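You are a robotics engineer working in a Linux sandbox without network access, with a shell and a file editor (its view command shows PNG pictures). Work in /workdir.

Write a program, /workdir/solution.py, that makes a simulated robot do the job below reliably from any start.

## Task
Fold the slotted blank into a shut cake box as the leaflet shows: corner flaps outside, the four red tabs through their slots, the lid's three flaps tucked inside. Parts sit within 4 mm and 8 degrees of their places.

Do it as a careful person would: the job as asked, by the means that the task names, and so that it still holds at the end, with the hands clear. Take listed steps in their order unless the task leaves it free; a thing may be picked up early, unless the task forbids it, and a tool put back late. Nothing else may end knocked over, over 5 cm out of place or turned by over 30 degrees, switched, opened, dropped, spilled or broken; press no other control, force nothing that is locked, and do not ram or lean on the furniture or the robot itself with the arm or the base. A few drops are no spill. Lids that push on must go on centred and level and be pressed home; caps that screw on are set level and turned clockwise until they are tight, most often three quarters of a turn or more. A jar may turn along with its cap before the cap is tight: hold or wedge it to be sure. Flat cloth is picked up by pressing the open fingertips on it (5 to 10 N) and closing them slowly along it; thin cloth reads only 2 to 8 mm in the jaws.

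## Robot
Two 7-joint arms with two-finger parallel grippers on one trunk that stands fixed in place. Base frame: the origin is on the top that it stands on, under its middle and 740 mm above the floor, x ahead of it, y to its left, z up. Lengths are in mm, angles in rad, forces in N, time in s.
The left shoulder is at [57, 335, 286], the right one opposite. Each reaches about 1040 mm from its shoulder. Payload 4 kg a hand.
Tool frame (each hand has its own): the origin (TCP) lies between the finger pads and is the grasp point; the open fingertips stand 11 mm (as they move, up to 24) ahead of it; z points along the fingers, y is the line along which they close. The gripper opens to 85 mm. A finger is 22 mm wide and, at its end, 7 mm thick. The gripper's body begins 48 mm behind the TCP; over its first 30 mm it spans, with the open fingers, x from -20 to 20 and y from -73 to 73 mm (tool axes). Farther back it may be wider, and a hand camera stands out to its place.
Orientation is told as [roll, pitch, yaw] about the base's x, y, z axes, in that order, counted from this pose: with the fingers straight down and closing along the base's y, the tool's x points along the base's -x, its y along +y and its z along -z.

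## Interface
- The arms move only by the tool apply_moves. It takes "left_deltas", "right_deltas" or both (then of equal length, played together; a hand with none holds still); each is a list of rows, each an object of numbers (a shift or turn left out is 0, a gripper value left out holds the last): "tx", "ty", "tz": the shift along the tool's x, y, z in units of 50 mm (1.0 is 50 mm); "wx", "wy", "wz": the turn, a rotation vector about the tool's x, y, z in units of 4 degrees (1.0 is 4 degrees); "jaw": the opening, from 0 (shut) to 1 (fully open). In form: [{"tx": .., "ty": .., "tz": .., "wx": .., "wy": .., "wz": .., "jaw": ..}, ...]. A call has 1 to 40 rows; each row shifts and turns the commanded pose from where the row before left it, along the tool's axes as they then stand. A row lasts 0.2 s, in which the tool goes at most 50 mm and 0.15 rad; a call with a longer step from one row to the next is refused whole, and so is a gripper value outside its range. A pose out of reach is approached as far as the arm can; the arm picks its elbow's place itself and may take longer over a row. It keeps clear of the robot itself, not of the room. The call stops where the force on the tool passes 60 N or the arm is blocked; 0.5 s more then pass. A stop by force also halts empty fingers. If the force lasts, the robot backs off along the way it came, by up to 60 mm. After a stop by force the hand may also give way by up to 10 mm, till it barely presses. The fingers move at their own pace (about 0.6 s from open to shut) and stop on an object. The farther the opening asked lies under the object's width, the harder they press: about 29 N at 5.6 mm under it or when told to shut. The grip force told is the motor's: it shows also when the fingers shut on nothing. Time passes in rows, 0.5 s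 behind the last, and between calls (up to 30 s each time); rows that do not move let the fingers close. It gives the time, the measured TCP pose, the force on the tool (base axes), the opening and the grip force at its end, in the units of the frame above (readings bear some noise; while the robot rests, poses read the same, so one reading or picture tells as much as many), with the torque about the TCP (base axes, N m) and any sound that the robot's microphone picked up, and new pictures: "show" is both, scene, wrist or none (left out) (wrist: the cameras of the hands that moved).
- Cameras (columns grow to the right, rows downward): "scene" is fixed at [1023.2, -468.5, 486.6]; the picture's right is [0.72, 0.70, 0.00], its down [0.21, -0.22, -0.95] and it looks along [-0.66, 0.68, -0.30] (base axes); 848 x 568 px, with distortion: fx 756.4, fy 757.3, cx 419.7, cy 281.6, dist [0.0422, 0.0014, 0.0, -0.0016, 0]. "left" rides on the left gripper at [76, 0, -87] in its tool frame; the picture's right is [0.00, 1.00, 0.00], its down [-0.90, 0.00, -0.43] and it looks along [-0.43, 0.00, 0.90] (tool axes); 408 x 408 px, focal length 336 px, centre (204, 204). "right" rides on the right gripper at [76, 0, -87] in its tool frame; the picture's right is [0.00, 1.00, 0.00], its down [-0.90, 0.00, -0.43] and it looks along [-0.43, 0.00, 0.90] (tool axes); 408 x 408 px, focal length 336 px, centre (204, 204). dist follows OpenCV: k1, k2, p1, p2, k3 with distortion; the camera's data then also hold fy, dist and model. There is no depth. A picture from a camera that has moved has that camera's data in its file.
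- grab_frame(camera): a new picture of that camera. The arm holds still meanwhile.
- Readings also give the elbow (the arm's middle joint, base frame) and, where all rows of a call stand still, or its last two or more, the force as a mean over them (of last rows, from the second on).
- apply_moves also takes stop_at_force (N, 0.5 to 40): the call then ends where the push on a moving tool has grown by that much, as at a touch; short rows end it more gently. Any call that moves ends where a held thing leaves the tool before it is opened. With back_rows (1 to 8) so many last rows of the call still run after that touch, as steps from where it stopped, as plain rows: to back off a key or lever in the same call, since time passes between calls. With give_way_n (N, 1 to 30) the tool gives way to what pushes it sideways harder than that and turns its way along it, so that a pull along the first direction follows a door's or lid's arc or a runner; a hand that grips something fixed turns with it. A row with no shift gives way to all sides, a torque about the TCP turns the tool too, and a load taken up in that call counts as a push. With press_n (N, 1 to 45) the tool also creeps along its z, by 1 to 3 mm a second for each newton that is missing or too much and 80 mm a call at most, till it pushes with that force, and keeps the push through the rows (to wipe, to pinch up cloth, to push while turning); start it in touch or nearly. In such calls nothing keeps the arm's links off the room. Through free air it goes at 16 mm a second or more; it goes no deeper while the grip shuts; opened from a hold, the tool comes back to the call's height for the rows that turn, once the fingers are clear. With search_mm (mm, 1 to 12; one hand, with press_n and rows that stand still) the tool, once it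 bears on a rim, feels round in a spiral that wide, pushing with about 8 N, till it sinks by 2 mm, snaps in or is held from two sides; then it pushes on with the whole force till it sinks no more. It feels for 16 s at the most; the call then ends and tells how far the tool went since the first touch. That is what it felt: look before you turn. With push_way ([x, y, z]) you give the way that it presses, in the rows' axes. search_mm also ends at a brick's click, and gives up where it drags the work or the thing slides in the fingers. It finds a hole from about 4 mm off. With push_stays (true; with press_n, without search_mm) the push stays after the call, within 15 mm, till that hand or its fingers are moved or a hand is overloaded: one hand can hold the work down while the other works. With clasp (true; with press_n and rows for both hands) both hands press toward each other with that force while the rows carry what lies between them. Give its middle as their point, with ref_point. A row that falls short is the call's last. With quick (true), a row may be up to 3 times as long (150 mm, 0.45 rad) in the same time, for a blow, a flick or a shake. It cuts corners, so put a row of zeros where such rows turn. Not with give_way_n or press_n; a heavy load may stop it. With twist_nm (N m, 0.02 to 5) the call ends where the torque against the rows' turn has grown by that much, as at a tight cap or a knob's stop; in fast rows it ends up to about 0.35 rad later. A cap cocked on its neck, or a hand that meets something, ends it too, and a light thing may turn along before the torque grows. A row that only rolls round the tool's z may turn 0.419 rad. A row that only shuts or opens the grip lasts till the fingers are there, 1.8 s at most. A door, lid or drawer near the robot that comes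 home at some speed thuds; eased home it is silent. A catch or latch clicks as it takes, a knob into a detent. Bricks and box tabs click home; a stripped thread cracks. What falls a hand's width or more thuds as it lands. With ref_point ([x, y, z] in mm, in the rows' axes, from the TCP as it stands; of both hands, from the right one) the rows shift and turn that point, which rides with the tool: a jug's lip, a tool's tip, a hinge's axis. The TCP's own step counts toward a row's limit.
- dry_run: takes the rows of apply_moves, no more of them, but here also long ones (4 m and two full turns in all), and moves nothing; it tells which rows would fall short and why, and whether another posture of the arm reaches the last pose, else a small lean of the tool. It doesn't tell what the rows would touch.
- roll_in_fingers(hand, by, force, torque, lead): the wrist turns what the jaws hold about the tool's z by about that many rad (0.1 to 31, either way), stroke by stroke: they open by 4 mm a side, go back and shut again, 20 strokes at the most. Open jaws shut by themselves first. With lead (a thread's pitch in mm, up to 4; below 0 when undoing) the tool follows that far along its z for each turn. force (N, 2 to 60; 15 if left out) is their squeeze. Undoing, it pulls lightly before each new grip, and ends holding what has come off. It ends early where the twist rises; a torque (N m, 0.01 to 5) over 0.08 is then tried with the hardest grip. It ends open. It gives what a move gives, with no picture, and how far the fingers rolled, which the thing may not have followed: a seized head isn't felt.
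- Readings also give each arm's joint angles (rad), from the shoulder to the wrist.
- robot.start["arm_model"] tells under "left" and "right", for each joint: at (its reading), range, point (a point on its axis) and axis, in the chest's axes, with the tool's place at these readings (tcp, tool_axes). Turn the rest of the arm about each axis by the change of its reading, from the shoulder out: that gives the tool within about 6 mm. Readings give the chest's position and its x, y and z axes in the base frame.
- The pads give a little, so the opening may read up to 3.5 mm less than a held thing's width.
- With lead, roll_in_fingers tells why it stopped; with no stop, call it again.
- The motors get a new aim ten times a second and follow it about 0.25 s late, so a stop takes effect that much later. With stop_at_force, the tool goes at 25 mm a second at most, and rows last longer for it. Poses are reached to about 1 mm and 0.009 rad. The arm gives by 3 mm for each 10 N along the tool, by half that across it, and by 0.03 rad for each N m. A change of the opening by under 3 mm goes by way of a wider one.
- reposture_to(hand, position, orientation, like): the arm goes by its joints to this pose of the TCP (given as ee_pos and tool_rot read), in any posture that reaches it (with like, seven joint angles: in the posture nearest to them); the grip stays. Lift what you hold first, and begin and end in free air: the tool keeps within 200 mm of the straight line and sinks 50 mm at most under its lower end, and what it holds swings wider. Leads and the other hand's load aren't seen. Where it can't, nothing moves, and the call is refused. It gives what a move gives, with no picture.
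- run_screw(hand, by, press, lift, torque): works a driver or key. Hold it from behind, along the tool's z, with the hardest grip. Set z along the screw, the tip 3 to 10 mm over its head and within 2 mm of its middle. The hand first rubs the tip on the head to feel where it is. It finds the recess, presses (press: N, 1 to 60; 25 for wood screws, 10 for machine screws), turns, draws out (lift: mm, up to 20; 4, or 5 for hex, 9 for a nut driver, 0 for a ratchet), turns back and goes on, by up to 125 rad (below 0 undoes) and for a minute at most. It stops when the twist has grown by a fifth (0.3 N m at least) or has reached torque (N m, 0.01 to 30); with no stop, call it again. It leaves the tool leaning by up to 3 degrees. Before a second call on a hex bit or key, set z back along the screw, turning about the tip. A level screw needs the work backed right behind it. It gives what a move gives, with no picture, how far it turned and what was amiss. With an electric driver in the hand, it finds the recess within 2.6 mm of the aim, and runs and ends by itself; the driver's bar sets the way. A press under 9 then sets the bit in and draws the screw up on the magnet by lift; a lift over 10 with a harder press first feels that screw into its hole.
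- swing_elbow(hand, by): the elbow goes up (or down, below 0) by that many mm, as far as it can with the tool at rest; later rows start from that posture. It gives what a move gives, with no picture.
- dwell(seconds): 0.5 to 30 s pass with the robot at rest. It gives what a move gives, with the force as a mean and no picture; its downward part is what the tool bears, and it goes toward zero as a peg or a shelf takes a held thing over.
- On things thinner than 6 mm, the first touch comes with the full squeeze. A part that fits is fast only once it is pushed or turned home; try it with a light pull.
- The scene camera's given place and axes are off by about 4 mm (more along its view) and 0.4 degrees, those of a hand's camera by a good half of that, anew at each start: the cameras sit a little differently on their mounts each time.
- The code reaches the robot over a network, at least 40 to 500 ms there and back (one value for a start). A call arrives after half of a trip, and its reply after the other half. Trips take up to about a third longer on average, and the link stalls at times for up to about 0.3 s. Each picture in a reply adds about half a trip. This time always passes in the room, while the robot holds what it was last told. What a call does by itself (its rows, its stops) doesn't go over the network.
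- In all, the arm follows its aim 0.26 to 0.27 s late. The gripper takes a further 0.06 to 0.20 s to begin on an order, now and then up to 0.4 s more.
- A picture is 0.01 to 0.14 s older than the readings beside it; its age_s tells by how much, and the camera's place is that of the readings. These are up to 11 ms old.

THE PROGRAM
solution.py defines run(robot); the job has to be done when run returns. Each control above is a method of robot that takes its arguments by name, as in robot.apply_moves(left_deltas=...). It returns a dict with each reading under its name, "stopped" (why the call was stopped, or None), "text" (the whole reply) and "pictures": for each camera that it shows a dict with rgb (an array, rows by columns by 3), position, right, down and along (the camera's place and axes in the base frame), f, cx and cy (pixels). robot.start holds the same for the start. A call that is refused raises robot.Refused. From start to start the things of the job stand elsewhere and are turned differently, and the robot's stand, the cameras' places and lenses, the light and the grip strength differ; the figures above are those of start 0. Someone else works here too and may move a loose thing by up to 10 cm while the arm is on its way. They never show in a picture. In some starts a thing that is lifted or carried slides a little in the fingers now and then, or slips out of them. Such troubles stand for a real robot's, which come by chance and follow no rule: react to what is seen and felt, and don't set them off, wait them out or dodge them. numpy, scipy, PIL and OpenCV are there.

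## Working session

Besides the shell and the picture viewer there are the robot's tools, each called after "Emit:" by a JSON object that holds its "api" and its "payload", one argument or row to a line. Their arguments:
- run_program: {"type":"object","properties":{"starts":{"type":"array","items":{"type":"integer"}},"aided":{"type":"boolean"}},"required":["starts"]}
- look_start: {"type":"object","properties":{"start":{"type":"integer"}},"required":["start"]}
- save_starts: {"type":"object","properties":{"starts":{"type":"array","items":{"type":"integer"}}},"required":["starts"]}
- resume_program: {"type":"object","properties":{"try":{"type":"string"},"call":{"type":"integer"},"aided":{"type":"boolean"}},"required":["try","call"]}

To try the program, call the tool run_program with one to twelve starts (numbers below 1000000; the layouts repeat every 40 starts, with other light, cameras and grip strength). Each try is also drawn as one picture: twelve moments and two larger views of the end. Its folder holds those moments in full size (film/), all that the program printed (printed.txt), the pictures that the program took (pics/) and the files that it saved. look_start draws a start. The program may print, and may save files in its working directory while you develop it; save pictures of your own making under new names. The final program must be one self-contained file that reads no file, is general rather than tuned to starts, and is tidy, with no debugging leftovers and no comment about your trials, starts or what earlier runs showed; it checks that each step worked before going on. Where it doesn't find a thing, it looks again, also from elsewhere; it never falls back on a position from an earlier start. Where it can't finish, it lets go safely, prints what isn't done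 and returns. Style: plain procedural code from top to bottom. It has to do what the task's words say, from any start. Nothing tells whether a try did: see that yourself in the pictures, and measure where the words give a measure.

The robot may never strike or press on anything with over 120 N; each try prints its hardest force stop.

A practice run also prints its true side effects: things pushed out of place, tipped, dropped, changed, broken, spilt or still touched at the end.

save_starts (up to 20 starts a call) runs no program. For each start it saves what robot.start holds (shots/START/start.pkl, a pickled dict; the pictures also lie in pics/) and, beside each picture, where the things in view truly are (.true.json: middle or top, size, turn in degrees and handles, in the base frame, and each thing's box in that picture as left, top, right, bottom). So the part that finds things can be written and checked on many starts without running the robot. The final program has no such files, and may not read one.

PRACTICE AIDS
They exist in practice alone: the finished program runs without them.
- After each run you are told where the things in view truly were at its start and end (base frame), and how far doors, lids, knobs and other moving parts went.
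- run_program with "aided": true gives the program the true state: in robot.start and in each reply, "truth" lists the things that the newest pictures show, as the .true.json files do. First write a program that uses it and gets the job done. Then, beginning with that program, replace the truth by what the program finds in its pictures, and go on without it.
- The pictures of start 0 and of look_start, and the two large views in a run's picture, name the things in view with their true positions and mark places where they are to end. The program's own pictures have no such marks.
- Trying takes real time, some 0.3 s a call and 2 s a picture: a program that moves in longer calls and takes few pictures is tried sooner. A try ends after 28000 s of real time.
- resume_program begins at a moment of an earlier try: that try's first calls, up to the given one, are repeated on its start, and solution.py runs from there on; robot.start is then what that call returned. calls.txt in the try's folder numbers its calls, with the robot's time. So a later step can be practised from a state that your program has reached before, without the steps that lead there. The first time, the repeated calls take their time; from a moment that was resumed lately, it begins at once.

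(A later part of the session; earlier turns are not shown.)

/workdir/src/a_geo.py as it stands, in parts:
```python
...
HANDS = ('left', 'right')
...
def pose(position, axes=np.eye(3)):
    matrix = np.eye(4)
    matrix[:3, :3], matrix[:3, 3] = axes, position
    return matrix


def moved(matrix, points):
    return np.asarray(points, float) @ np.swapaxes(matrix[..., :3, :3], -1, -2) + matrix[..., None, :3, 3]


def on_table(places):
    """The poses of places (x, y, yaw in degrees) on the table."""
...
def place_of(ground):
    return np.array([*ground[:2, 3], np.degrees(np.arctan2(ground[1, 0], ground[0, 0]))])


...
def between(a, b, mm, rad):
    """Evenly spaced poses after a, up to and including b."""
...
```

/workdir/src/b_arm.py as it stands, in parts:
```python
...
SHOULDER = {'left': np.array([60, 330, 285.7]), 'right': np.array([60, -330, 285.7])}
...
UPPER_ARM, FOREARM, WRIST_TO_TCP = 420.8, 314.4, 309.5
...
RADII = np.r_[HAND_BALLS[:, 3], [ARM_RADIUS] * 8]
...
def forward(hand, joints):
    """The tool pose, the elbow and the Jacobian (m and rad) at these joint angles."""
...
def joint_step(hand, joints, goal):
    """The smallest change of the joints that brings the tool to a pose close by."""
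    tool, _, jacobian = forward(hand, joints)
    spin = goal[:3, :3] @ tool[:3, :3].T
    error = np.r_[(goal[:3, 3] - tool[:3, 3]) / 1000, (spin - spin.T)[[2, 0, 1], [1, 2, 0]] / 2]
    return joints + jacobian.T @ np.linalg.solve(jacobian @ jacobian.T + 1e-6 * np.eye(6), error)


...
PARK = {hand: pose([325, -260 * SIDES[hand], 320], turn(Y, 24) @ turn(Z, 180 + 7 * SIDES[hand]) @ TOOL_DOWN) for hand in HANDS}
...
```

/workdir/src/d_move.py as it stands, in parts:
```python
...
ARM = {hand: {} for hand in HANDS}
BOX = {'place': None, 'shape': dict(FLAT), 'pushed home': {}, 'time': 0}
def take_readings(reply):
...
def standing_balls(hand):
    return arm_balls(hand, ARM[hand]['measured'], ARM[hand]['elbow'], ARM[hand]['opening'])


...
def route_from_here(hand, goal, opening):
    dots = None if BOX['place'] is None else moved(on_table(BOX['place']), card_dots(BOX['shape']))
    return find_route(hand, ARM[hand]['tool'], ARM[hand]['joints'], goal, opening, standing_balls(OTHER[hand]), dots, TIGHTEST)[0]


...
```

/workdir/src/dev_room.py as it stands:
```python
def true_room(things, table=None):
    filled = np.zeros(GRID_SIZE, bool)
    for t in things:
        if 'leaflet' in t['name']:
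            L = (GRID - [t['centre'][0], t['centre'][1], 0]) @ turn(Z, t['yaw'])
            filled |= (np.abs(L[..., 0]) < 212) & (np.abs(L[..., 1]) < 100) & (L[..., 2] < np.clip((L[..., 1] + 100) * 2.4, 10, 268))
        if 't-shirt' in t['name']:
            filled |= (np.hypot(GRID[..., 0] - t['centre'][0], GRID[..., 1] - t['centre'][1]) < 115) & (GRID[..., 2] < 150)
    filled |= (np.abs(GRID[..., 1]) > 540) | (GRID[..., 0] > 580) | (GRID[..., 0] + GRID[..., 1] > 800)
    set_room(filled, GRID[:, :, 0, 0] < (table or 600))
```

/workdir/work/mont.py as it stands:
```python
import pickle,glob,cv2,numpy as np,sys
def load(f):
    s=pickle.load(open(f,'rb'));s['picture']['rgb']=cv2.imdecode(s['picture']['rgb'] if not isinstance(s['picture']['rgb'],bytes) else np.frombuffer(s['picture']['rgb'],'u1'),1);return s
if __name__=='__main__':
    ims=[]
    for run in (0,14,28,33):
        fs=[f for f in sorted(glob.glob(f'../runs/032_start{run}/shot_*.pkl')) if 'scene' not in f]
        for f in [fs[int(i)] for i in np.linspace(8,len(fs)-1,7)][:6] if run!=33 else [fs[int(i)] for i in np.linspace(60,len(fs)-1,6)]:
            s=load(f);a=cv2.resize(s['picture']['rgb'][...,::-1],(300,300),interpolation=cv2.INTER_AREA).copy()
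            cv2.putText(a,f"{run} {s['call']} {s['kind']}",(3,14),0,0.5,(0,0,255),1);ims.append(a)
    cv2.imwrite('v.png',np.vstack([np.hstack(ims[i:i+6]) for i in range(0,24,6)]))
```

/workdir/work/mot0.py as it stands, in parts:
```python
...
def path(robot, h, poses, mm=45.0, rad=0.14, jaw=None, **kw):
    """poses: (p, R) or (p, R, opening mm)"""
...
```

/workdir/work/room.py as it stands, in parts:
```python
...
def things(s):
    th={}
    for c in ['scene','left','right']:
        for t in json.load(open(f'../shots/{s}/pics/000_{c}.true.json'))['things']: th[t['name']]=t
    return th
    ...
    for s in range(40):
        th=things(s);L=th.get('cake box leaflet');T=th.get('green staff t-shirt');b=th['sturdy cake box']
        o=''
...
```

View /workdir/work/v.png

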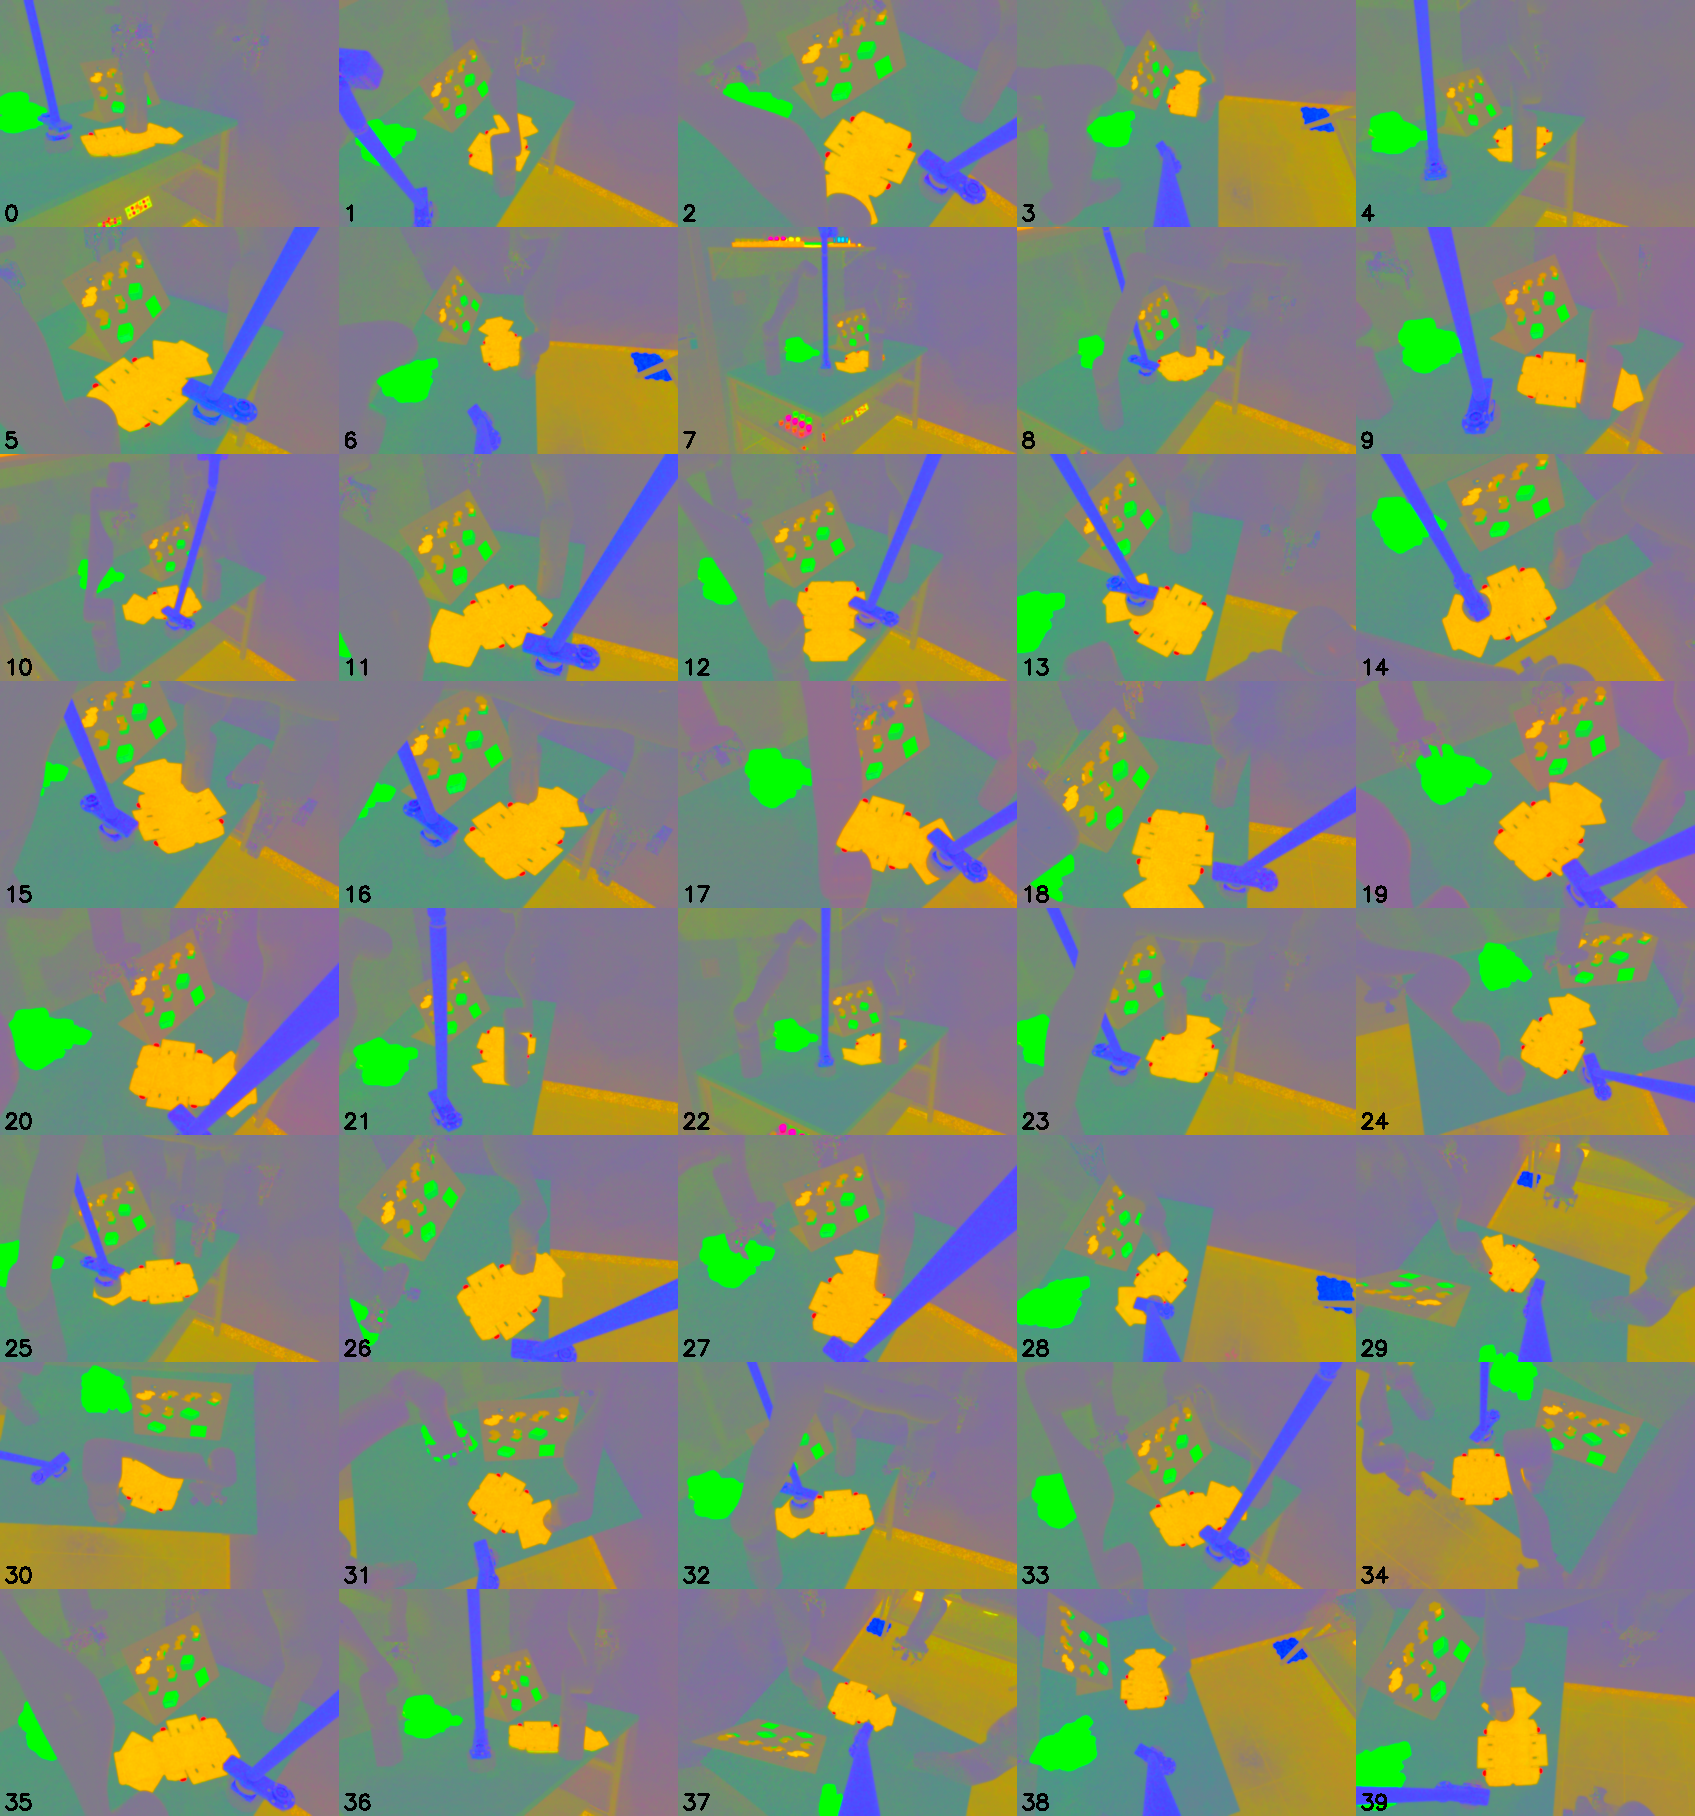

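```bash
cd /workdir/work; cat > z.py <<'E'
from mont import *
from scipy import ndimage
np.set_printoptions(precision=3,suppress=True,linewidth=170)
def chroma(rgb,s=1.5):
    L=np.log(cv2.GaussianBlur(rgb.astype('f4'),(0,0),s)+4);return np.stack([L[...,0]-L[...,1],L[...,2]-L[...,1]],-1),L[...,1]
def peaks(c,n=8):
    H=np.histogram2d(*c.reshape(-1,2).T,bins=300,range=[[-1.5,1.5]]*2)[0];H=ndimage.gaussian_filter(H,1)
    m=(H==ndimage.maximum_filter(H,5))&(H>H.max()*0.003);i=np.argwhere(m);o=np.argsort(-H[m])[:n]
    return ' '.join('(%.2f,%.2f)%d'%(*(i[k]*0.01-1.495),H[m][k]/H.sum()*1000) for k in o)
for n in (0,3,5,14,18,19,28,39):
    s=pickle.load(open(f'../shots/{n}/start.pkl','rb'))
    print(n,peaks(chroma(s['pictures']['scene']['rgb'])[0]))
for run in (0,28):
  for cam in ('left','right','scene'):
    fs=sorted(glob.glob(f'../runs/032_start{run}/shot_*{cam}.pkl'))
    for f in fs[2::len(fs)//4]:
        s=load(f);c,L=chroma(s['picture']['rgb']);print(run,cam,s['call'],peaks(c,6))
E
python3 z.py
```

```text
0 (-0.02,0.05)48 (-0.07,0.03)15 (0.14,-0.25)1 (-0.08,0.20)1 (-0.58,-0.20)0 (0.05,-0.10)0
3 (-0.01,-0.01)40 (-0.06,-0.03)17 (0.05,-0.15)10 (-0.07,0.12)1 (0.15,-0.32)1 (-0.57,-0.27)0 (-0.30,0.39)0
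5 (-0.09,0.05)44 (-0.14,0.03)14 (0.06,-0.26)7 (-0.16,0.20)4 (-0.03,-0.09)0 (-0.49,-0.11)0 (-0.24,-0.05)0
14 (-0.05,-0.05)30 (0.00,-0.03)28 (0.06,-0.16)8 (0.16,-0.34)6 (-0.06,0.12)3 (-0.56,-0.29)1 (-0.39,-0.22)0 (-0.14,-0.12)0
18 (0.09,-0.11)33 (0.05,-0.15)17 (0.10,-0.18)8 (0.16,-0.26)8 (0.25,-0.45)6 (0.04,0.01)3 (-0.47,-0.40)0 (-0.28,-0.33)0
19 (-0.06,-0.09)35 (-0.02,-0.08)23 (0.14,-0.39)6 (-0.07,0.06)3 (-0.56,-0.34)1 (0.04,-0.22)1 (-0.38,-0.26)0 (-0.16,-0.19)0
28 (-0.09,0.04)37 (-0.14,0.02)17 (-0.04,-0.07)10 (0.06,-0.27)2 (-0.63,-0.21)1 (-0.14,0.17)1 (-0.36,0.42)0
39 (0.03,-0.06)24 (-0.01,-0.08)24 (0.08,-0.17)15 (0.04,-0.09)10 (0.18,-0.36)4 (-0.02,0.09)2 (-0.51,-0.31)1 (-0.32,-0.23)0
0 left 7 (0.02,-0.10)30 (-0.08,0.00)20 (0.12,-0.29)13 (-0.02,-0.01)9 (-0.02,-0.05)9
0 left 81 (0.12,-0.30)28 (-0.08,-0.01)23 (0.19,-0.43)0 (-0.79,-0.29)0 (0.03,-0.11)0 (-0.70,-0.27)0
0 left 162 (0.12,-0.30)38 (-0.08,0.00)16 (-0.02,-0.06)4 (0.03,-0.10)3 (-0.02,-0.01)3 (0.17,-0.42)2
0 left 256 (-0.08,0.00)46 (0.12,-0.30)13 (0.02,-0.09)7 (-0.71,-0.22)6
0 right 10 (0.00,-0.08)42 (-0.09,0.04)32 (-0.04,-0.01)8
0 right 78 (-0.09,0.03)60 (0.10,-0.25)8 (0.00,-0.08)3 (-0.78,-0.19)1
0 right 156 (-0.09,0.03)22 (-0.04,-0.02)17 (0.00,-0.09)16 (0.10,-0.26)15 (-0.05,0.03)11 (-0.80,-0.19)0
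0 right 249 (-0.09,0.03)54 (0.10,-0.26)11 (0.00,-0.09)2 (-0.86,-0.27)0 (-0.82,-0.30)0 (-0.86,-0.31)0
0 right 337 (-0.09,0.03)54 (0.10,-0.26)11 (0.00,-0.09)2 (-0.85,-0.28)0 (-0.80,-0.32)0 (-0.81,-0.24)0
0 scene 15 (-0.02,0.05)51 (-0.07,0.03)15 (0.14,-0.25)2 (-0.08,0.20)1 (-0.58,-0.20)0 (0.05,-0.09)0
0 scene 106 (-0.02,0.05)50 (-0.07,0.03)14 (0.14,-0.26)2 (-0.08,0.20)1 (-0.58,-0.20)0 (0.05,-0.09)0
0 scene 181 (-0.02,0.05)50 (-0.07,0.03)14 (0.14,-0.26)2 (-0.08,0.20)1 (-0.58,-0.20)0 (0.05,-0.09)0
0 scene 269 (-0.02,0.05)51 (-0.07,0.03)15 (-0.08,0.20)1 (0.14,-0.26)1 (-0.58,-0.20)0 (-0.74,-0.20)0
28 left 6 (-0.05,-0.03)70 (-0.57,-0.27)9 (0.04,-0.12)0 (0.14,-0.33)0
28 left 57 (0.15,-0.33)49 (-0.06,-0.04)15 (-0.01,-0.05)7 (0.18,-0.43)1 (-0.58,-0.29)0 (-0.63,-0.31)0
28 left 115 (-0.05,-0.03)39 (0.15,-0.33)13 (-0.05,0.08)1 (-0.09,0.10)0 (-0.70,-0.29)0
28 left 176 (-0.06,-0.04)37 (0.15,-0.34)14 (-0.01,-0.04)11 (0.03,-0.11)0 (-0.09,0.09)0 (-0.69,-0.28)0
28 left 249 (-0.06,-0.04)57 (0.14,-0.32)3 (0.02,-0.09)2 (-0.76,-0.29)0 (-0.73,-0.28)0 (0.20,-0.42)0
28 right 9 (-0.09,0.00)45 (-0.03,-0.08)21 (0.09,-0.29)4 (-0.61,-0.24)0
28 right 80 (-0.09,0.00)52 (0.09,-0.28)6 (-0.85,-0.26)1 (-0.60,-0.24)0
28 right 163 (0.10,-0.29)53 (-0.05,-0.01)10 (-0.09,0.00)9 (-0.11,0.17)0
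28 right 256 (-0.09,0.00)34 (0.10,-0.29)15 (-0.05,0.00)14 (-0.10,0.17)2 (-0.63,-0.20)0 (-0.47,-0.15)0
28 scene 13 (-0.09,0.04)39 (-0.14,0.02)17 (-0.04,-0.07)10 (0.06,-0.27)2 (-0.64,-0.22)1 (-0.14,0.17)1
28 scene 105 (-0.09,0.04)40 (-0.14,0.02)16 (-0.04,-0.07)10 (0.06,-0.28)2 (-0.64,-0.22)1 (-0.14,0.17)1
28 scene 187 (-0.09,0.04)40 (-0.14,0.02)16 (-0.04,-0.07)10 (0.06,-0.27)2 (-0.64,-0.22)1 (-0.14,0.17)1
28 scene 276 (-0.09,0.04)40 (-0.14,0.02)18 (-0.04,-0.07)10 (-0.64,-0.22)1 (-0.14,0.17)1 (0.06,-0.27)1
28 scene 342 (-0.09,0.04)40 (-0.14,0.02)18 (-0.03,-0.09)10 (-0.64,-0.22)1 (-0.14,0.17)1 (0.06,-0.27)0
```

```bash
cd /workdir/src; cat > h_eye.py <<'E'


# ---------------------------------------------------------------- pictures

# Colours as log(red / green), log(blue / green), counted from those of the table's top.
PALETTE = {'table': (0, 0), 'white': (0.05, 0.02), 'floor': (0.10, -0.11), 'card': (0.20, -0.30), 'mast': (0, 0.16)}
NOTHING, TAN, GREEN, RED, PRINTED = range(5)
CAMERAS = ('scene', *HANDS)
LENS = {camera: {'tints': np.zeros((200, 200), 'f4'), 'error': np.zeros(6)} for camera in CAMERAS}


def step_up(values, middle, width):
    return np.clip(0.5 + (values - middle) / width, 0, 1)


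def tints_of(rgb, blur):
    logs = np.log(cv2.GaussianBlur(rgb.astype('f4'), (0, 0), blur) + 4)
    return logs[..., ::2] - logs[..., 1:2]


def colour_cast(camera, tints):
    """The table's colour in a camera: the shift that best lays the palette over all that it has seen."""
    seen = LENS[camera]['tints']
    seen += np.histogram2d(*tints[::2, ::2].reshape(-1, 2).T, bins=200, range=[(-1, 1)] * 2)[0]
    shares = cv2.GaussianBlur(seen, (0, 0), 1) ** 0.4
    match = sum(np.roll(shares, np.rint(-100 * np.array(tint)).astype(int), (0, 1)) * (1 + (name == 'table'))
                for name, tint in PALETTE.items())
    return np.array(np.unravel_index(np.argmax(match), match.shape), 'f4') / 100 - 0.995


def camera_pose(view):
    error = LENS[view['camera']]['error']
    return view['pose'] @ pose(error[:3], Rotation.from_rotvec(error[3:], degrees=True).as_matrix())


def project(view, points):
    """The pixels of some points, and how far ahead of the camera they lie."""
    camera = camera_pose(view)
    local = (points - camera[:3, 3]) @ camera[:3, :3]
    return view['f'] * local[..., :2] / np.maximum(local[..., 2:], 1) + view['centre'], local[..., 2]


def sample(image, pixels):
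    """An image's values at pixels (an array of rows, columns and two); 0 outside of it."""
    return cv2.remap(image, pixels.astype('f4'), None, cv2.INTER_LINEAR)


def develop(picture, camera):
    """A view: the camera's data, and how much each pixel looks like card, like the table or like the floor."""
    rgb, f, centre = np.ascontiguousarray(picture['rgb']), picture['f'], np.array([picture['cx'], picture['cy']])
    if picture.get('dist') is not None:
        lens = [np.array([[f, 0, centre[0]], [0, fy, centre[1]], [0, 0, 1]]) for fy in (picture['fy'], f)]
        rgb = cv2.undistort(rgb, lens[0], np.array(picture['dist'], float), None, lens[1])
    view = {'camera': camera, 'f': f, 'centre': centre - 0.5,
            'pose': pose(picture['position'], np.column_stack([picture[name] for name in ('right', 'down', 'along')]))}
    soft = tints_of(rgb, 1.6)
    cast = colour_cast(camera, soft)
    soft, (warm, blue) = soft - cast, np.moveaxis(tints_of(rgb, 0.7) - cast, -1, 0)
    red, green = step_up(warm, 0.55, 0.3), step_up(-warm, 0.3, 0.3)
    tan = step_up(1.55 * warm - 2.3 * blue, 0.67, 0.3) * (1 - red) * (1 - green)
    for name, reach in (('table', 0.024), ('floor', 0.035)):
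        view[name] = step_up(-np.linalg.norm(soft - np.float32(PALETTE[name]), axis=-1), -reach, 0.012)
    hidden = np.zeros(tan.shape, 'u1')
    for hand in HANDS:
        for pixel, depth, radius in zip(*project(view, standing_balls(hand)), RADII + 4):
            if depth > radius + 5:
                cv2.circle(hidden, pixel.astype(int).tolist(), int(f * radius / np.sqrt(depth ** 2 - radius ** 2)), 1, -1)
    view['looks'] = np.dstack([1 - tan - green - red, tan, green, red])
    view['open'] = np.maximum.reduce([1 - hidden, view['table'], view['floor'], 1 - view['looks'][..., NOTHING]])
    return view
E
cat > h_room.py <<'E'


# ---------------------------------------------------------------- seeing the room
#
# The table stands in a corner, with a wall along its back and one at its right end.
# A shelf hangs on the wall at its back.

TABLE_HALF = np.array([625, 400])
SHELF_HEIGHT, SHELF_DEPTH = 738, 340
THINGS_HEIGHT = 280


def find_table(views):
    """The pose of the table's top, x along it and y toward its back."""
    best = (-np.inf, None)
    plane = 8.0 * (np.moveaxis(np.mgrid[:321, :321][::-1], 0, -1) - 160)
    votes = np.zeros((321, 321, 3), 'f4')
    for view in views:
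        pixels = project(view, np.pad(plane, ((0, 0), (0, 0), (0, 1))))[0]
        table, floor, green = view['table'], view['floor'], view['looks'][..., GREEN]
        other = view['open'] * view['looks'][..., NOTHING] * (1 - table)
        votes = np.maximum(votes, sample(np.dstack([table, other, floor]), pixels))
    inside = votes[..., 0] - 0.15 * (votes[..., 1] + 4 * votes[..., 2]) * (1 - votes[..., 0])
    for yaw in np.arange(0, 180, 1.0):
        spin = cv2.getRotationMatrix2D((160, 160), yaw, 1)
        scores = cv2.boxFilter(cv2.warpAffine(inside, spin, (321, 321)), -1, tuple((TABLE_HALF // 4 | 1).tolist()), normalize=False,
                               borderType=cv2.BORDER_CONSTANT)
        scores[(np.abs(plane) > TABLE_HALF).any(-1)] = -np.inf
        if scores.max() > best[0]:
            best = scores.max(), on_table([0, 0, yaw]) @ pose([*plane.reshape(-1, 2)[np.argmax(scores)], 0])
    local = (plane - best[1][:2, 3]) @ best[1][:2, :2]
    beyond = np.sign(local) * (np.abs(local) > TABLE_HALF) * votes[..., 2:]
    return best[1] @ on_table([0, 0, 180 * (beyond.sum() > 0)])
E
cat > t_eye.py <<'E'
import sys,os,pickle,zlib,time,glob,json
os.chdir('/workdir/src')
for f in 'a_geo b_arm c_room d_move e_ways f_jobs g_plan h_eye h_room h_card h_look'.split():
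    if os.path.exists(f+'.py'): exec(compile(open(f+'.py').read(),f+'.py','exec'))
def note(*a,**k): print(*a)
def note_way(ways,*name): ways[-1]['name']=name
np.set_printoptions(suppress=True,precision=2,linewidth=170)
sys.path.insert(0,'../work');from room import things
def fresh():
    for c in CAMERAS: LENS[c].update(tints=np.zeros((200,200),'f4'),error=np.zeros(6))
def start(n):
    fresh();s=pickle.load(open(f'../shots/{n}/start.pkl','rb'));s['time']=0;take_readings(s)
    for h in HANDS: ARM[h].update(tool=ARM[h]['measured'],opening=85,way=None,since=0)
    return s,[develop(s['pictures'][c],c) for c in CAMERAS]
def shot(f):
    s=pickle.load(open(f,'rb'));s['picture']['rgb']=cv2.imdecode(np.frombuffer(s['picture']['rgb'],'u1'),1)
    for h in HANDS: ARM[h].update(s['arms'][h])
    return s
def montage(ims,cols,name='../work/v.png'):
    ims=list(ims)+[0*ims[0]]*(-len(ims)%cols);cv2.imwrite(name,np.vstack([np.hstack(ims[i:i+cols]) for i in range(0,len(ims),cols)]))
E
cat > t1.py <<'E'
from t_eye import *
ims=[];T={}
for n in range(40):
    s,views=start(n);t=time.time();g=T[n]=find_table(views);dt=time.time()-t
    m=np.linalg.inv(g);th=things(n);sh=th.get('green staff t-shirt')
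    print(n,place_of(g).round(),'shirt',sh and moved(m,[sh['centre']])[0,:2].round(),'Lsh',moved(m,[SHOULDER['left']])[0,:2].round(),'Rsh',moved(m,[SHOULDER['right']])[0,:2].round(),'q',ARM['left']['joints'][:3].round(1),ARM['right']['joints'][:3].round(1),'elb',ARM['left']['elbow'][2].round())
    v=views[0];im=np.dstack([v['table']*255,v['floor']*200+v['looks'][...,2]*120,v['looks'][...,1]*255+(1-v['open'])*70]).clip(0,255).astype('u1').copy()
    c=np.array([(1,1),(-1,1),(-1,-1),(1,-1),(1,1)])*TABLE_HALF
    for k in range(4):
        p,d=project(v,moved(g,np.pad(np.linspace(c[k],c[k+1],80),((0,0),(0,1)))))
        for q in p[d>50]: cv2.circle(im,q.astype(int).tolist(),4,(255,255,255) if k in(0,3) else (0,255,255),-1)
    im=cv2.resize(im,(339,227),interpolation=cv2.INTER_AREA);cv2.putText(im,str(n),(4,220),0,0.7,(255,255,255),2);ims.append(im)
print(dt);montage(ims,5);pickle.dump(T,open('../work/tables.pkl','wb'))
E
python3 t1.py
```

```text
0 [-80. 160.  90.] shirt None Lsh [ 170. -140.] Rsh [-490. -140.] q [-0.5  0.4  0.2] [0.9 0.5 0. ] elb 674.0
1 [326. -96. -46.] shirt [-145.  241.] Lsh [-492.  104.] Rsh [ -17. -354.] q [-2.1 -0.8 -1.3] [-0.   0.4  0.7] elb 586.0
2 [ 497.   22. -124.] shirt [-245.  -33.] Lsh [ -11. -535.] Rsh [ 536. -166.] q [-0.3  0.4 -0.7] [ 0.   0.4 -0.6] elb 680.0
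3 [250. 125.   3.] shirt [81. 47.] Lsh [-179.  214.] Rsh [-213. -445.] q [-1.9 -0.8 -1.2] [-0.2  0.4  0.5] elb 572.0
4 [ 343. -154.  132.] shirt [ 158. -265.] Lsh [ 549. -113.] Rsh [ 59. 328.] q [-2.1 -0.5 -1.6] [0.  0.4 0.7] elb 660.0
5 [364. 115.  88.] shirt [ 136. -238.] Lsh [204. 312.] Rsh [-456.  289.] q [-0.6  0.3 -1.2] [-0.1  0.3 -0.7] elb 687.0
6 [324. -91. -44.] shirt [-131.  244.] Lsh [-482.  119.] Rsh [ -24. -356.] q [-1.9 -0.8 -1.3] [-0.2  0.2  0.5] elb 584.0
7 [ 243. -107.  -45.] shirt [-141.  260.] Lsh [-439.  180.] Rsh [  28. -287.] q [-1.8 -0.6 -1.3] [-0.5  0.4  0.3] elb 630.0
8 [-85. 162.  89.] shirt None Lsh [ 171. -142.] Rsh [-489. -154.] q [-0.1  0.6  0.7] [ 0.8  0.4 -0. ] elb 631.0
9 [324.  10.  76.] shirt [231.  53.] Lsh [247. 334.] Rsh [-394.  174.] q [ 1.9 -0.6  1.4] [0.2 0.4 0.8] elb 638.0
10 [ 324. -107.  -92.] shirt [-160.  277.] Lsh [-428. -280.] Rsh [ 232. -257.] q [0.8 0.6 0.1] [-0.2  0.5  0.5] elb 624.0
11 [368. -96. -90.] shirt [-139.  239.] Lsh [-426. -308.] Rsh [ 234. -308.] q [ 0.6  0.8 -0.2] [-0.   0.3  0.6] elb 582.0
12 [ 401.  -76. -112.] shirt [-280.  109.] Lsh [-248. -468.] Rsh [ 363. -221.] q [-0.2  0.4 -0.8] [-0.6  0.5 -1.3] elb 678.0
13 [262.   6. -30.] shirt None Lsh [-337.  180.] Rsh [  -7. -392.] q [ 0.1  0.4 -0.6] [-0.9  0.7 -1.6] elb 673.0
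14 [115. -60. 163.] shirt None Lsh [ 167. -357.] Rsh [-26. 274.] q [0.2 0.3 0.7] [0.9 0.4 0. ] elb 679.0
15 [183.  48. 141.] shirt None Lsh [ 273. -142.] Rsh [-142.  371.] q [0.1 0.3 0.7] [0.9 0.5 0. ] elb 680.0
16 [290. 277.  15.] shirt None Lsh [-209.  111.] Rsh [-379. -526.] q [-0.1  0.5  0.6] [0.8 0.7 0.1] elb 644.0
17 [ 414.  119. -116.] shirt [-196.  119.] Lsh [ -35. -411.] Rsh [ 558. -121.] q [0.6 0.5 1.2] [0.8 0.4 0. ] elb 647.0
18 [ 582. -214.   10.] shirt [ 87. 347.] Lsh [-420.  627.] Rsh [-534.  -23.] q [ 0.6  0.8 -0.2] [0.8 0.4 1.5] elb 593.0
19 [412.  32. -71.] shirt [-42. 220.] Lsh [-396. -236.] Rsh [ 228. -451.] q [-0.2  0.5 -0.7] [-0.4  0.6 -1. ] elb 656.0
20 [587.  32.  37.] shirt [83. 77.] Lsh [-241.  555.] Rsh [-639.   28.] q [ 0.7  0.5 -0.3] [0.2 0.2 0.8] elb 655.0
21 [ 328. -170.  -45.] shirt [-145.  245.] Lsh [-543.  164.] Rsh [ -76. -303.] q [-1.8 -0.6 -1.4] [-0.5  0.4  0.3] elb 632.0
22 [ 280. -141.  -46.] shirt [-145.  256.] Lsh [-492.  168.] Rsh [ -17. -290.] q [-1.8 -0.7 -1.3] [-0.1  0.2  0.5] elb 611.0
23 [-96. 136.  90.] shirt None Lsh [ 194. -156.] Rsh [-466. -156.] q [0.1 0.4 0.7] [0.9 0.5 0. ] elb 669.0
24 [368.  88. -90.] shirt [-155.  239.] Lsh [-242. -308.] Rsh [ 418. -308.] q [-0.5  0.4  0.3] [ 0.9  0.4 -0. ] elb 674.0
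25 [-97.  38.  91.] shirt None Lsh [ 289. -162.] Rsh [-371. -150.] q [0.1 0.2 0.6] [0.9 0.4 0.1] elb 694.0
26 [ 445. -293.  -82.] shirt [-211.  193.] Lsh [-670. -295.] Rsh [ -17. -387.] q [ 0.8  0.5 -0.1] [-0.5  0.4  0.2] elb 661.0
27 [ 368. -184.  -90.] shirt [-127.  239.] Lsh [-514. -308.] Rsh [ 146. -308.] q [1.  0.5 0.1] [0.4 0.2 0.9] elb 657.0
28 [208. -48. -90.] shirt [-141.  249.] Lsh [-378. -148.] Rsh [ 282. -148.] q [0.9 0.6 0.1] [-0.1  0.1  0.5] elb 620.0
29 [-104.  160.   90.] shirt None Lsh [ 170. -164.] Rsh [-490. -164.] q [-0.4  0.4  0.3] [0.9 0.4 0. ] elb 671.0
30 [ 328. -102.  -45.] shirt [-146.  247.] Lsh [-495.  116.] Rsh [ -28. -351.] q [-2.1 -0.7 -1.3] [-0.3  0.2  0.4] elb 605.0
31 [ 360. -112.  -90.] shirt [-155.  247.] Lsh [-442. -300.] Rsh [ 218. -300.] q [ 0.7  0.4 -0.2] [-0.1  0.6  0.6] elb 672.0
32 [ 172. -114.  160.] shirt None Lsh [ 256. -379.] Rsh [ 31. 242.] q [0.2 0.5 0.8] [ 0.2  0.4 -0.5] elb 646.0
33 [ 476. -110.  -68.] shirt [-278.  254.] Lsh [-563. -221.] Rsh [  48. -468.] q [ 0.3  0.5 -0.4] [-2.2 -0.8 -1.3] elb 663.0
34 [-121.   70.   91.] shirt None Lsh [ 257. -186.] Rsh [-403. -174.] q [-0.2  0.3  0.5] [0.9 0.4 0.1] elb 694.0
35 [395.  64.  83.] shirt [ 203. -189.] Lsh [223. 365.] Rsh [-432.  284.] q [ 0.2  0.6 -0.5] [0.6 0.5 1. ] elb 630.0
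36 [310. 201.  28.] shirt [38. 32.] Lsh [-160.  231.] Rsh [-470. -352.] q [ 1.9 -0.5  1.5] [-0.1  0.4  0.6] elb 649.0
37 [-105.   46.   91.] shirt None Lsh [ 281. -170.] Rsh [-379. -158.] q [-0.   0.3  0.6] [ 0.8  0.4 -0.1] elb 691.0
38 [ 291. -136.  -44.] shirt [-140.  250.] Lsh [-490.  175.] Rsh [ -32. -300.] q [-1.9 -0.5 -1.7] [-0.3  0.1  0.4] elb 646.0
39 [-104.  136.   90.] shirt None Lsh [ 194. -164.] Rsh [-466. -164.] q [-0.   0.2  0.4] [ 0.8  0.4 -0.1] elb 699.0
0.22468137741088867
```

View /workdir/work/v.png

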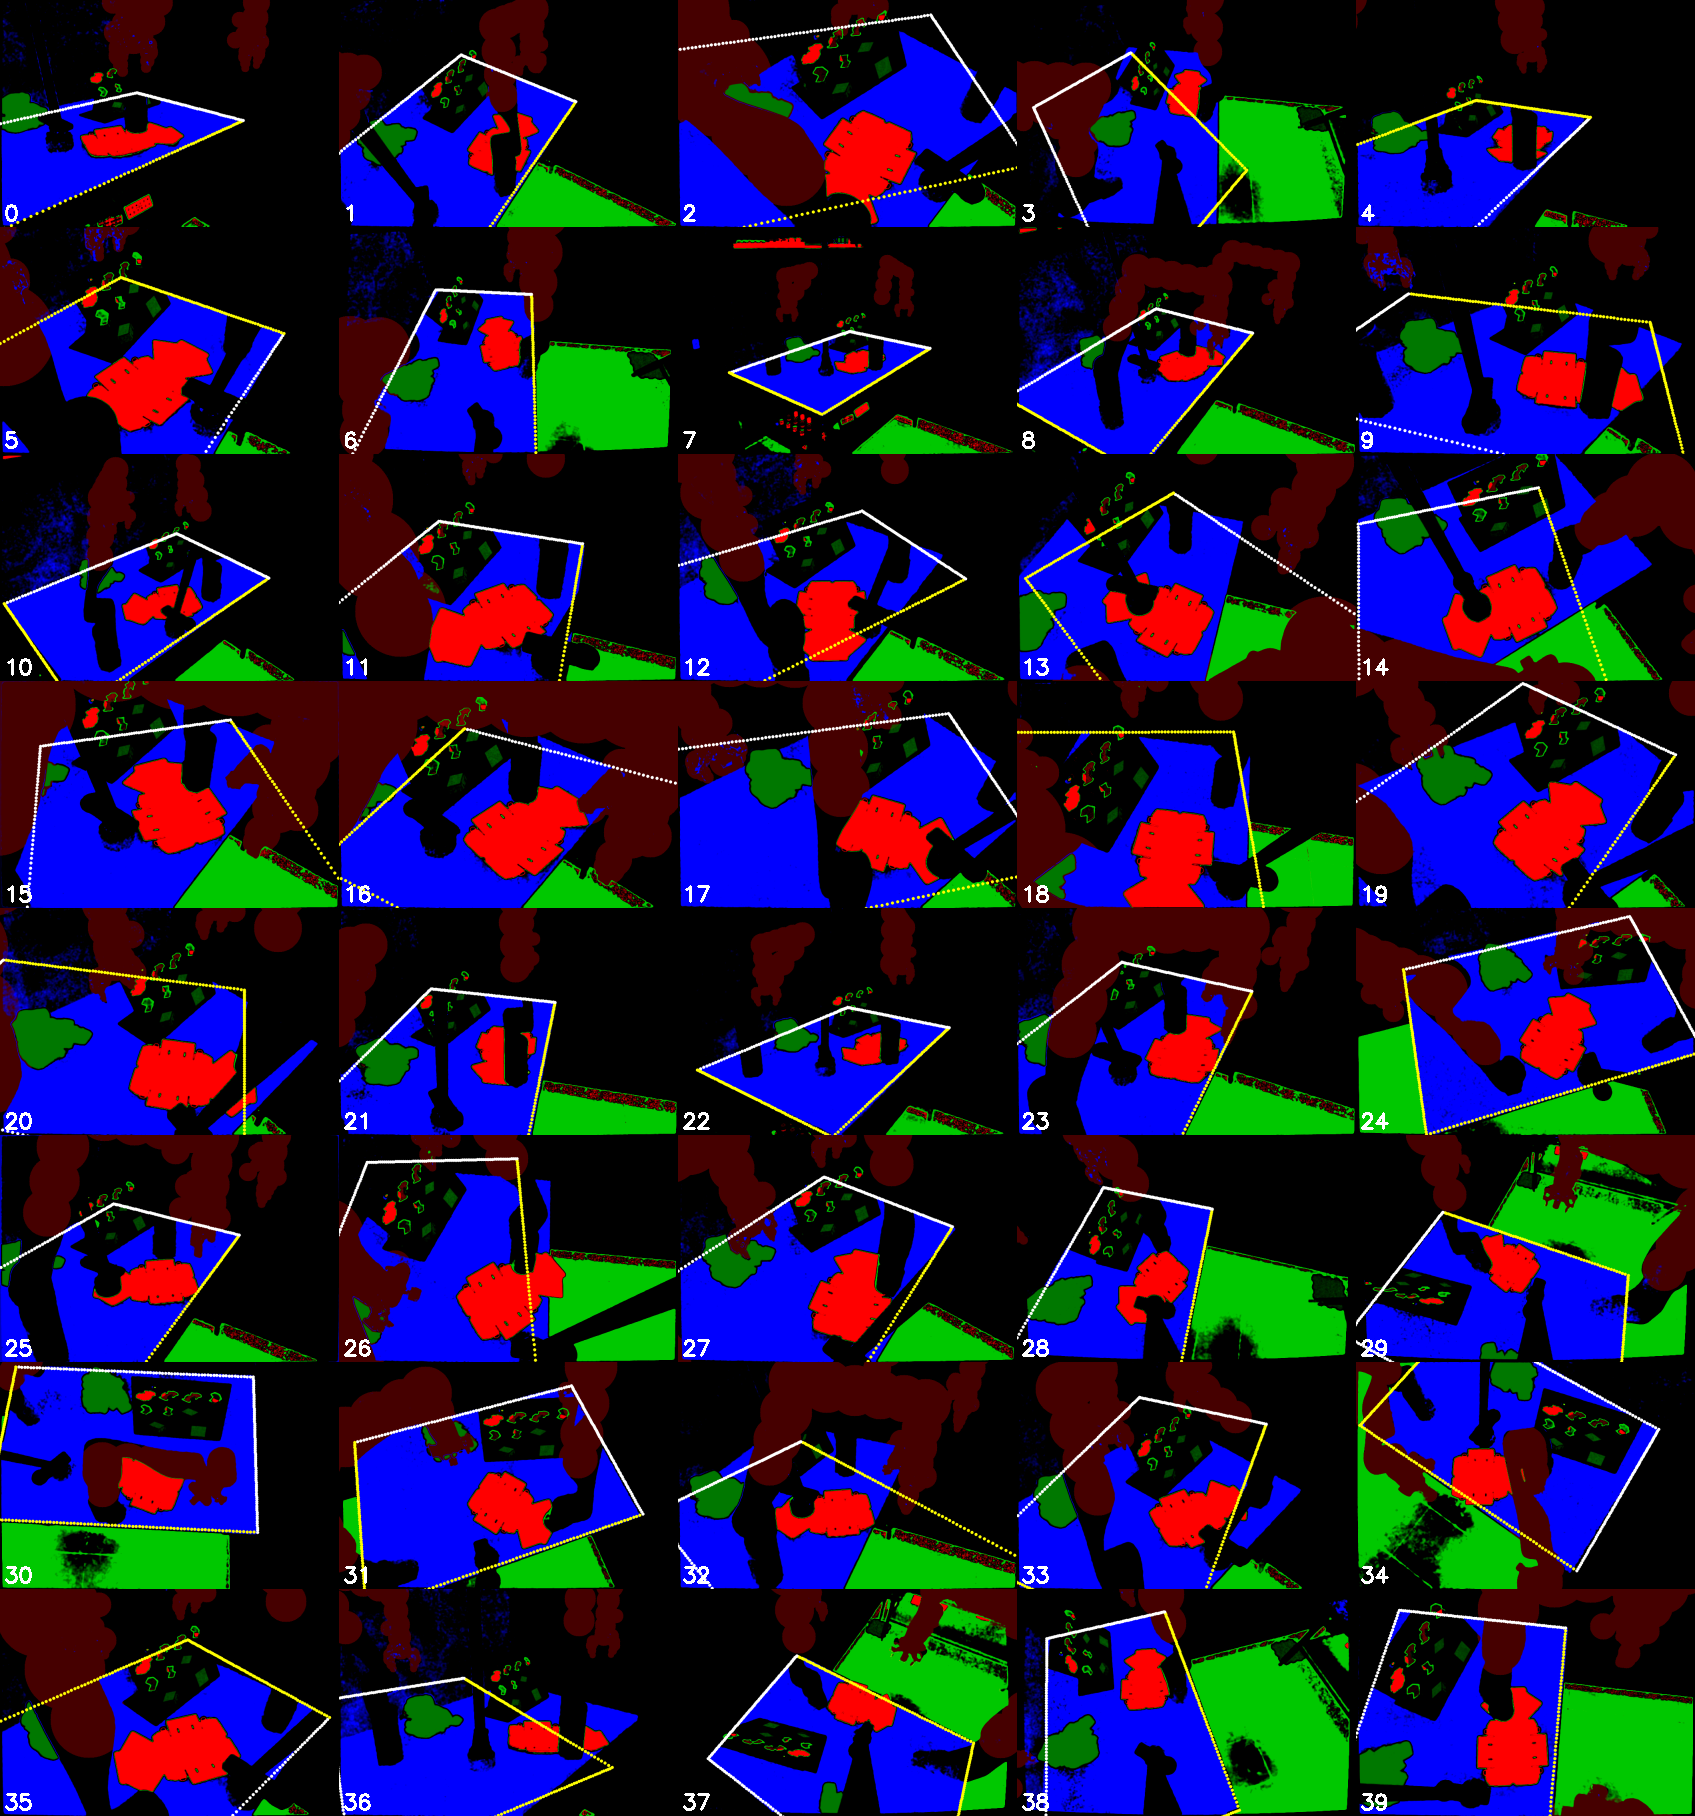

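```bash
cd /workdir/src; cat > t2.py <<'E'
from t_eye import *
exec(open('dev_room.py').read())
s,views=start(1);th=things(1);true_room(th.values());b=th['sturdy cake box'];BOX['place']=np.array([*b['centre'][:2],b['yaw']])
g=on_table([326,-96,-46]);m=np.linalg.inv(g)
path=route_from_here('left',PARK['left'],85);print(path is None)
q=ARM['left']['joints'];T=ARM['left']['tool'];k=0
for goal,_,pace in path:
    for t in between(T,goal,pace,0.14):
        for u in between(T,t,15,0.05): q=joint_step('left',joint_step('left',q,u),u)
        T=t;k+=1;e=forward('left',q)[1];print(k,q,e.round(),moved(m,[e])[0].round(),moved(m,[T[:3,3]-WRIST_TO_TCP*T[:3,2]])[0].round())
print(s['arm_model']['left'])
E
python3 t2.py
```

```text
False
1 [-2.01 -0.72 -1.23  1.96 -0.66  1.51 -2.06] [179.  78. 601.] [-227.   16.  601.] [-284.  324.  577.]
2 [-1.93 -0.67 -1.17  1.93 -0.58  1.55 -1.98] [152.  87. 616.] [-252.    2.  616.] [-289.  314.  601.]
3 [-1.85 -0.62 -1.12  1.89 -0.51  1.59 -1.91] [126.  96. 629.] [-277.  -11.  629.] [-294.  303.  625.]
4 [-1.79 -0.58 -1.11  1.86 -0.46  1.61 -1.83] [111. 106. 639.] [-295.  -14.  639.] [-293.  300.  635.]
5 [-1.74 -0.54 -1.11  1.84 -0.42  1.63 -1.76] [ 96. 118. 647.] [-313.  -17.  647.] [-292.  297.  645.]
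6 [-1.68 -0.5  -1.1   1.82 -0.38  1.66 -1.68] [ 82. 129. 655.] [-331.  -19.  655.] [-291.  293.  655.]
7 [-1.63 -0.46 -1.1   1.79 -0.35  1.67 -1.61] [ 72. 142. 662.] [-348.  -17.  662.] [-289.  292.  662.]
8 [-1.58 -0.43 -1.11  1.77 -0.31  1.69 -1.53] [ 62. 156. 669.] [-364.  -15.  669.] [-286.  290.  668.]
9 [-1.53 -0.39 -1.11  1.75 -0.28  1.71 -1.46] [ 54. 169. 674.] [-379.  -12.  674.] [-283.  287.  674.]
10 [-1.49 -0.36 -1.12  1.74 -0.25  1.73 -1.38] [ 48. 184. 680.] [-394.   -5.  680.] [-280.  287.  678.]
11 [-1.45 -0.32 -1.14  1.72 -0.23  1.74 -1.31] [ 44. 199. 685.] [-408.    2.  685.] [-276.  287.  681.]
12 [-1.4  -0.28 -1.15  1.7  -0.2   1.76 -1.23] [ 41. 214. 690.] [-421.   10.  690.] [-271.  286.  685.]
13 [-1.37 -0.24 -1.18  1.69 -0.18  1.77 -1.16] [ 40. 231. 694.] [-434.   21.  694.] [-267.  287.  685.]
14 [-1.34 -0.2  -1.21  1.68 -0.16  1.78 -1.09] [ 41. 248. 698.] [-446.   34.  698.] [-261.  288.  686.]
15 [-1.31 -0.16 -1.25  1.67 -0.13  1.79 -1.03] [ 43. 266. 701.] [-457.   47.  701.] [-256.  288.  687.]
16 [-1.28 -0.1  -1.3   1.66 -0.1   1.79 -0.98] [ 48. 290. 704.] [-470.   68.  704.] [-250.  291.  684.]
17 [-1.26 -0.03 -1.38  1.65 -0.06  1.79 -0.95] [ 57. 319. 706.] [-486.   95.  706.] [-243.  293.  682.]
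18 [-1.19  0.06 -1.43  1.65 -0.01  1.79 -0.94] [ 70. 355. 706.] [-502.  129.  706.] [-236.  295.  679.]
19 [-1.1   0.15 -1.45  1.64  0.03  1.79 -0.93] [ 89. 388. 701.] [-512.  166.  701.] [-229.  299.  674.]
20 [-1.02  0.23 -1.46  1.64  0.07  1.79 -0.89] [109. 410. 696.] [-515.  196.  696.] [-221.  303.  667.]
21 [-0.96  0.29 -1.47  1.63  0.1   1.8  -0.83] [129. 428. 689.] [-514.  222.  689.] [-212.  306.  661.]
22 [-0.86  0.38 -1.45  1.64  0.16  1.77 -0.79] [162. 450. 676.] [-506.  262.  676.] [-199.  317.  642.]
23 [-0.79  0.47 -1.44  1.64  0.21  1.76 -0.73] [195. 466. 660.] [-495.  296.  660.] [-184.  327.  622.]
24 [-0.72  0.56 -1.44  1.64  0.27  1.75 -0.66] [227. 477. 643.] [-481.  327.  643.] [-169.  337.  603.]
{'at': [-2.11569, -0.76393, -1.27898, 1.95774, -0.72728, 1.48283, -2.12459], 'range': [[-3.05433, 3.05433], [-2.19911, 2.19911], [-3.05433, 3.05433], [0.03491, 2.53073], [-3.05433, 3.05433], [-2.04204, 2.04204], [-3.05433, 3.05433]], 'point': [[60.0, 330.0, -128.3], [55.4, 327.2, 0.0], [125.4, 199.5, 152.0], [204.7, 72.2, 299.7], [317.6, 246.0, 277.1], [373.2, 335.7, 267.7], [373.3, 335.6, 100.3]], 'axis': [[0.0, 0.0, -1.0], [-0.8552, -0.5183, 0.0], [0.3585, -0.5915, 0.7222], [-0.6045, 0.4424, 0.6625], [0.5235, 0.8475, -0.0882], [-0.8508, 0.5256, 0.0004], [-0.0005, -0.0001, -1.0]], 'slides': [False, False, False, False, False, False, False], 'tcp': [373.2, 335.6, -41.8], 'tool_axes': [[-1.0, -0.0005, 0.0005], [-0.0005, 1.0, -0.0001], [-0.0005, -0.0001, -1.0]]}
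```

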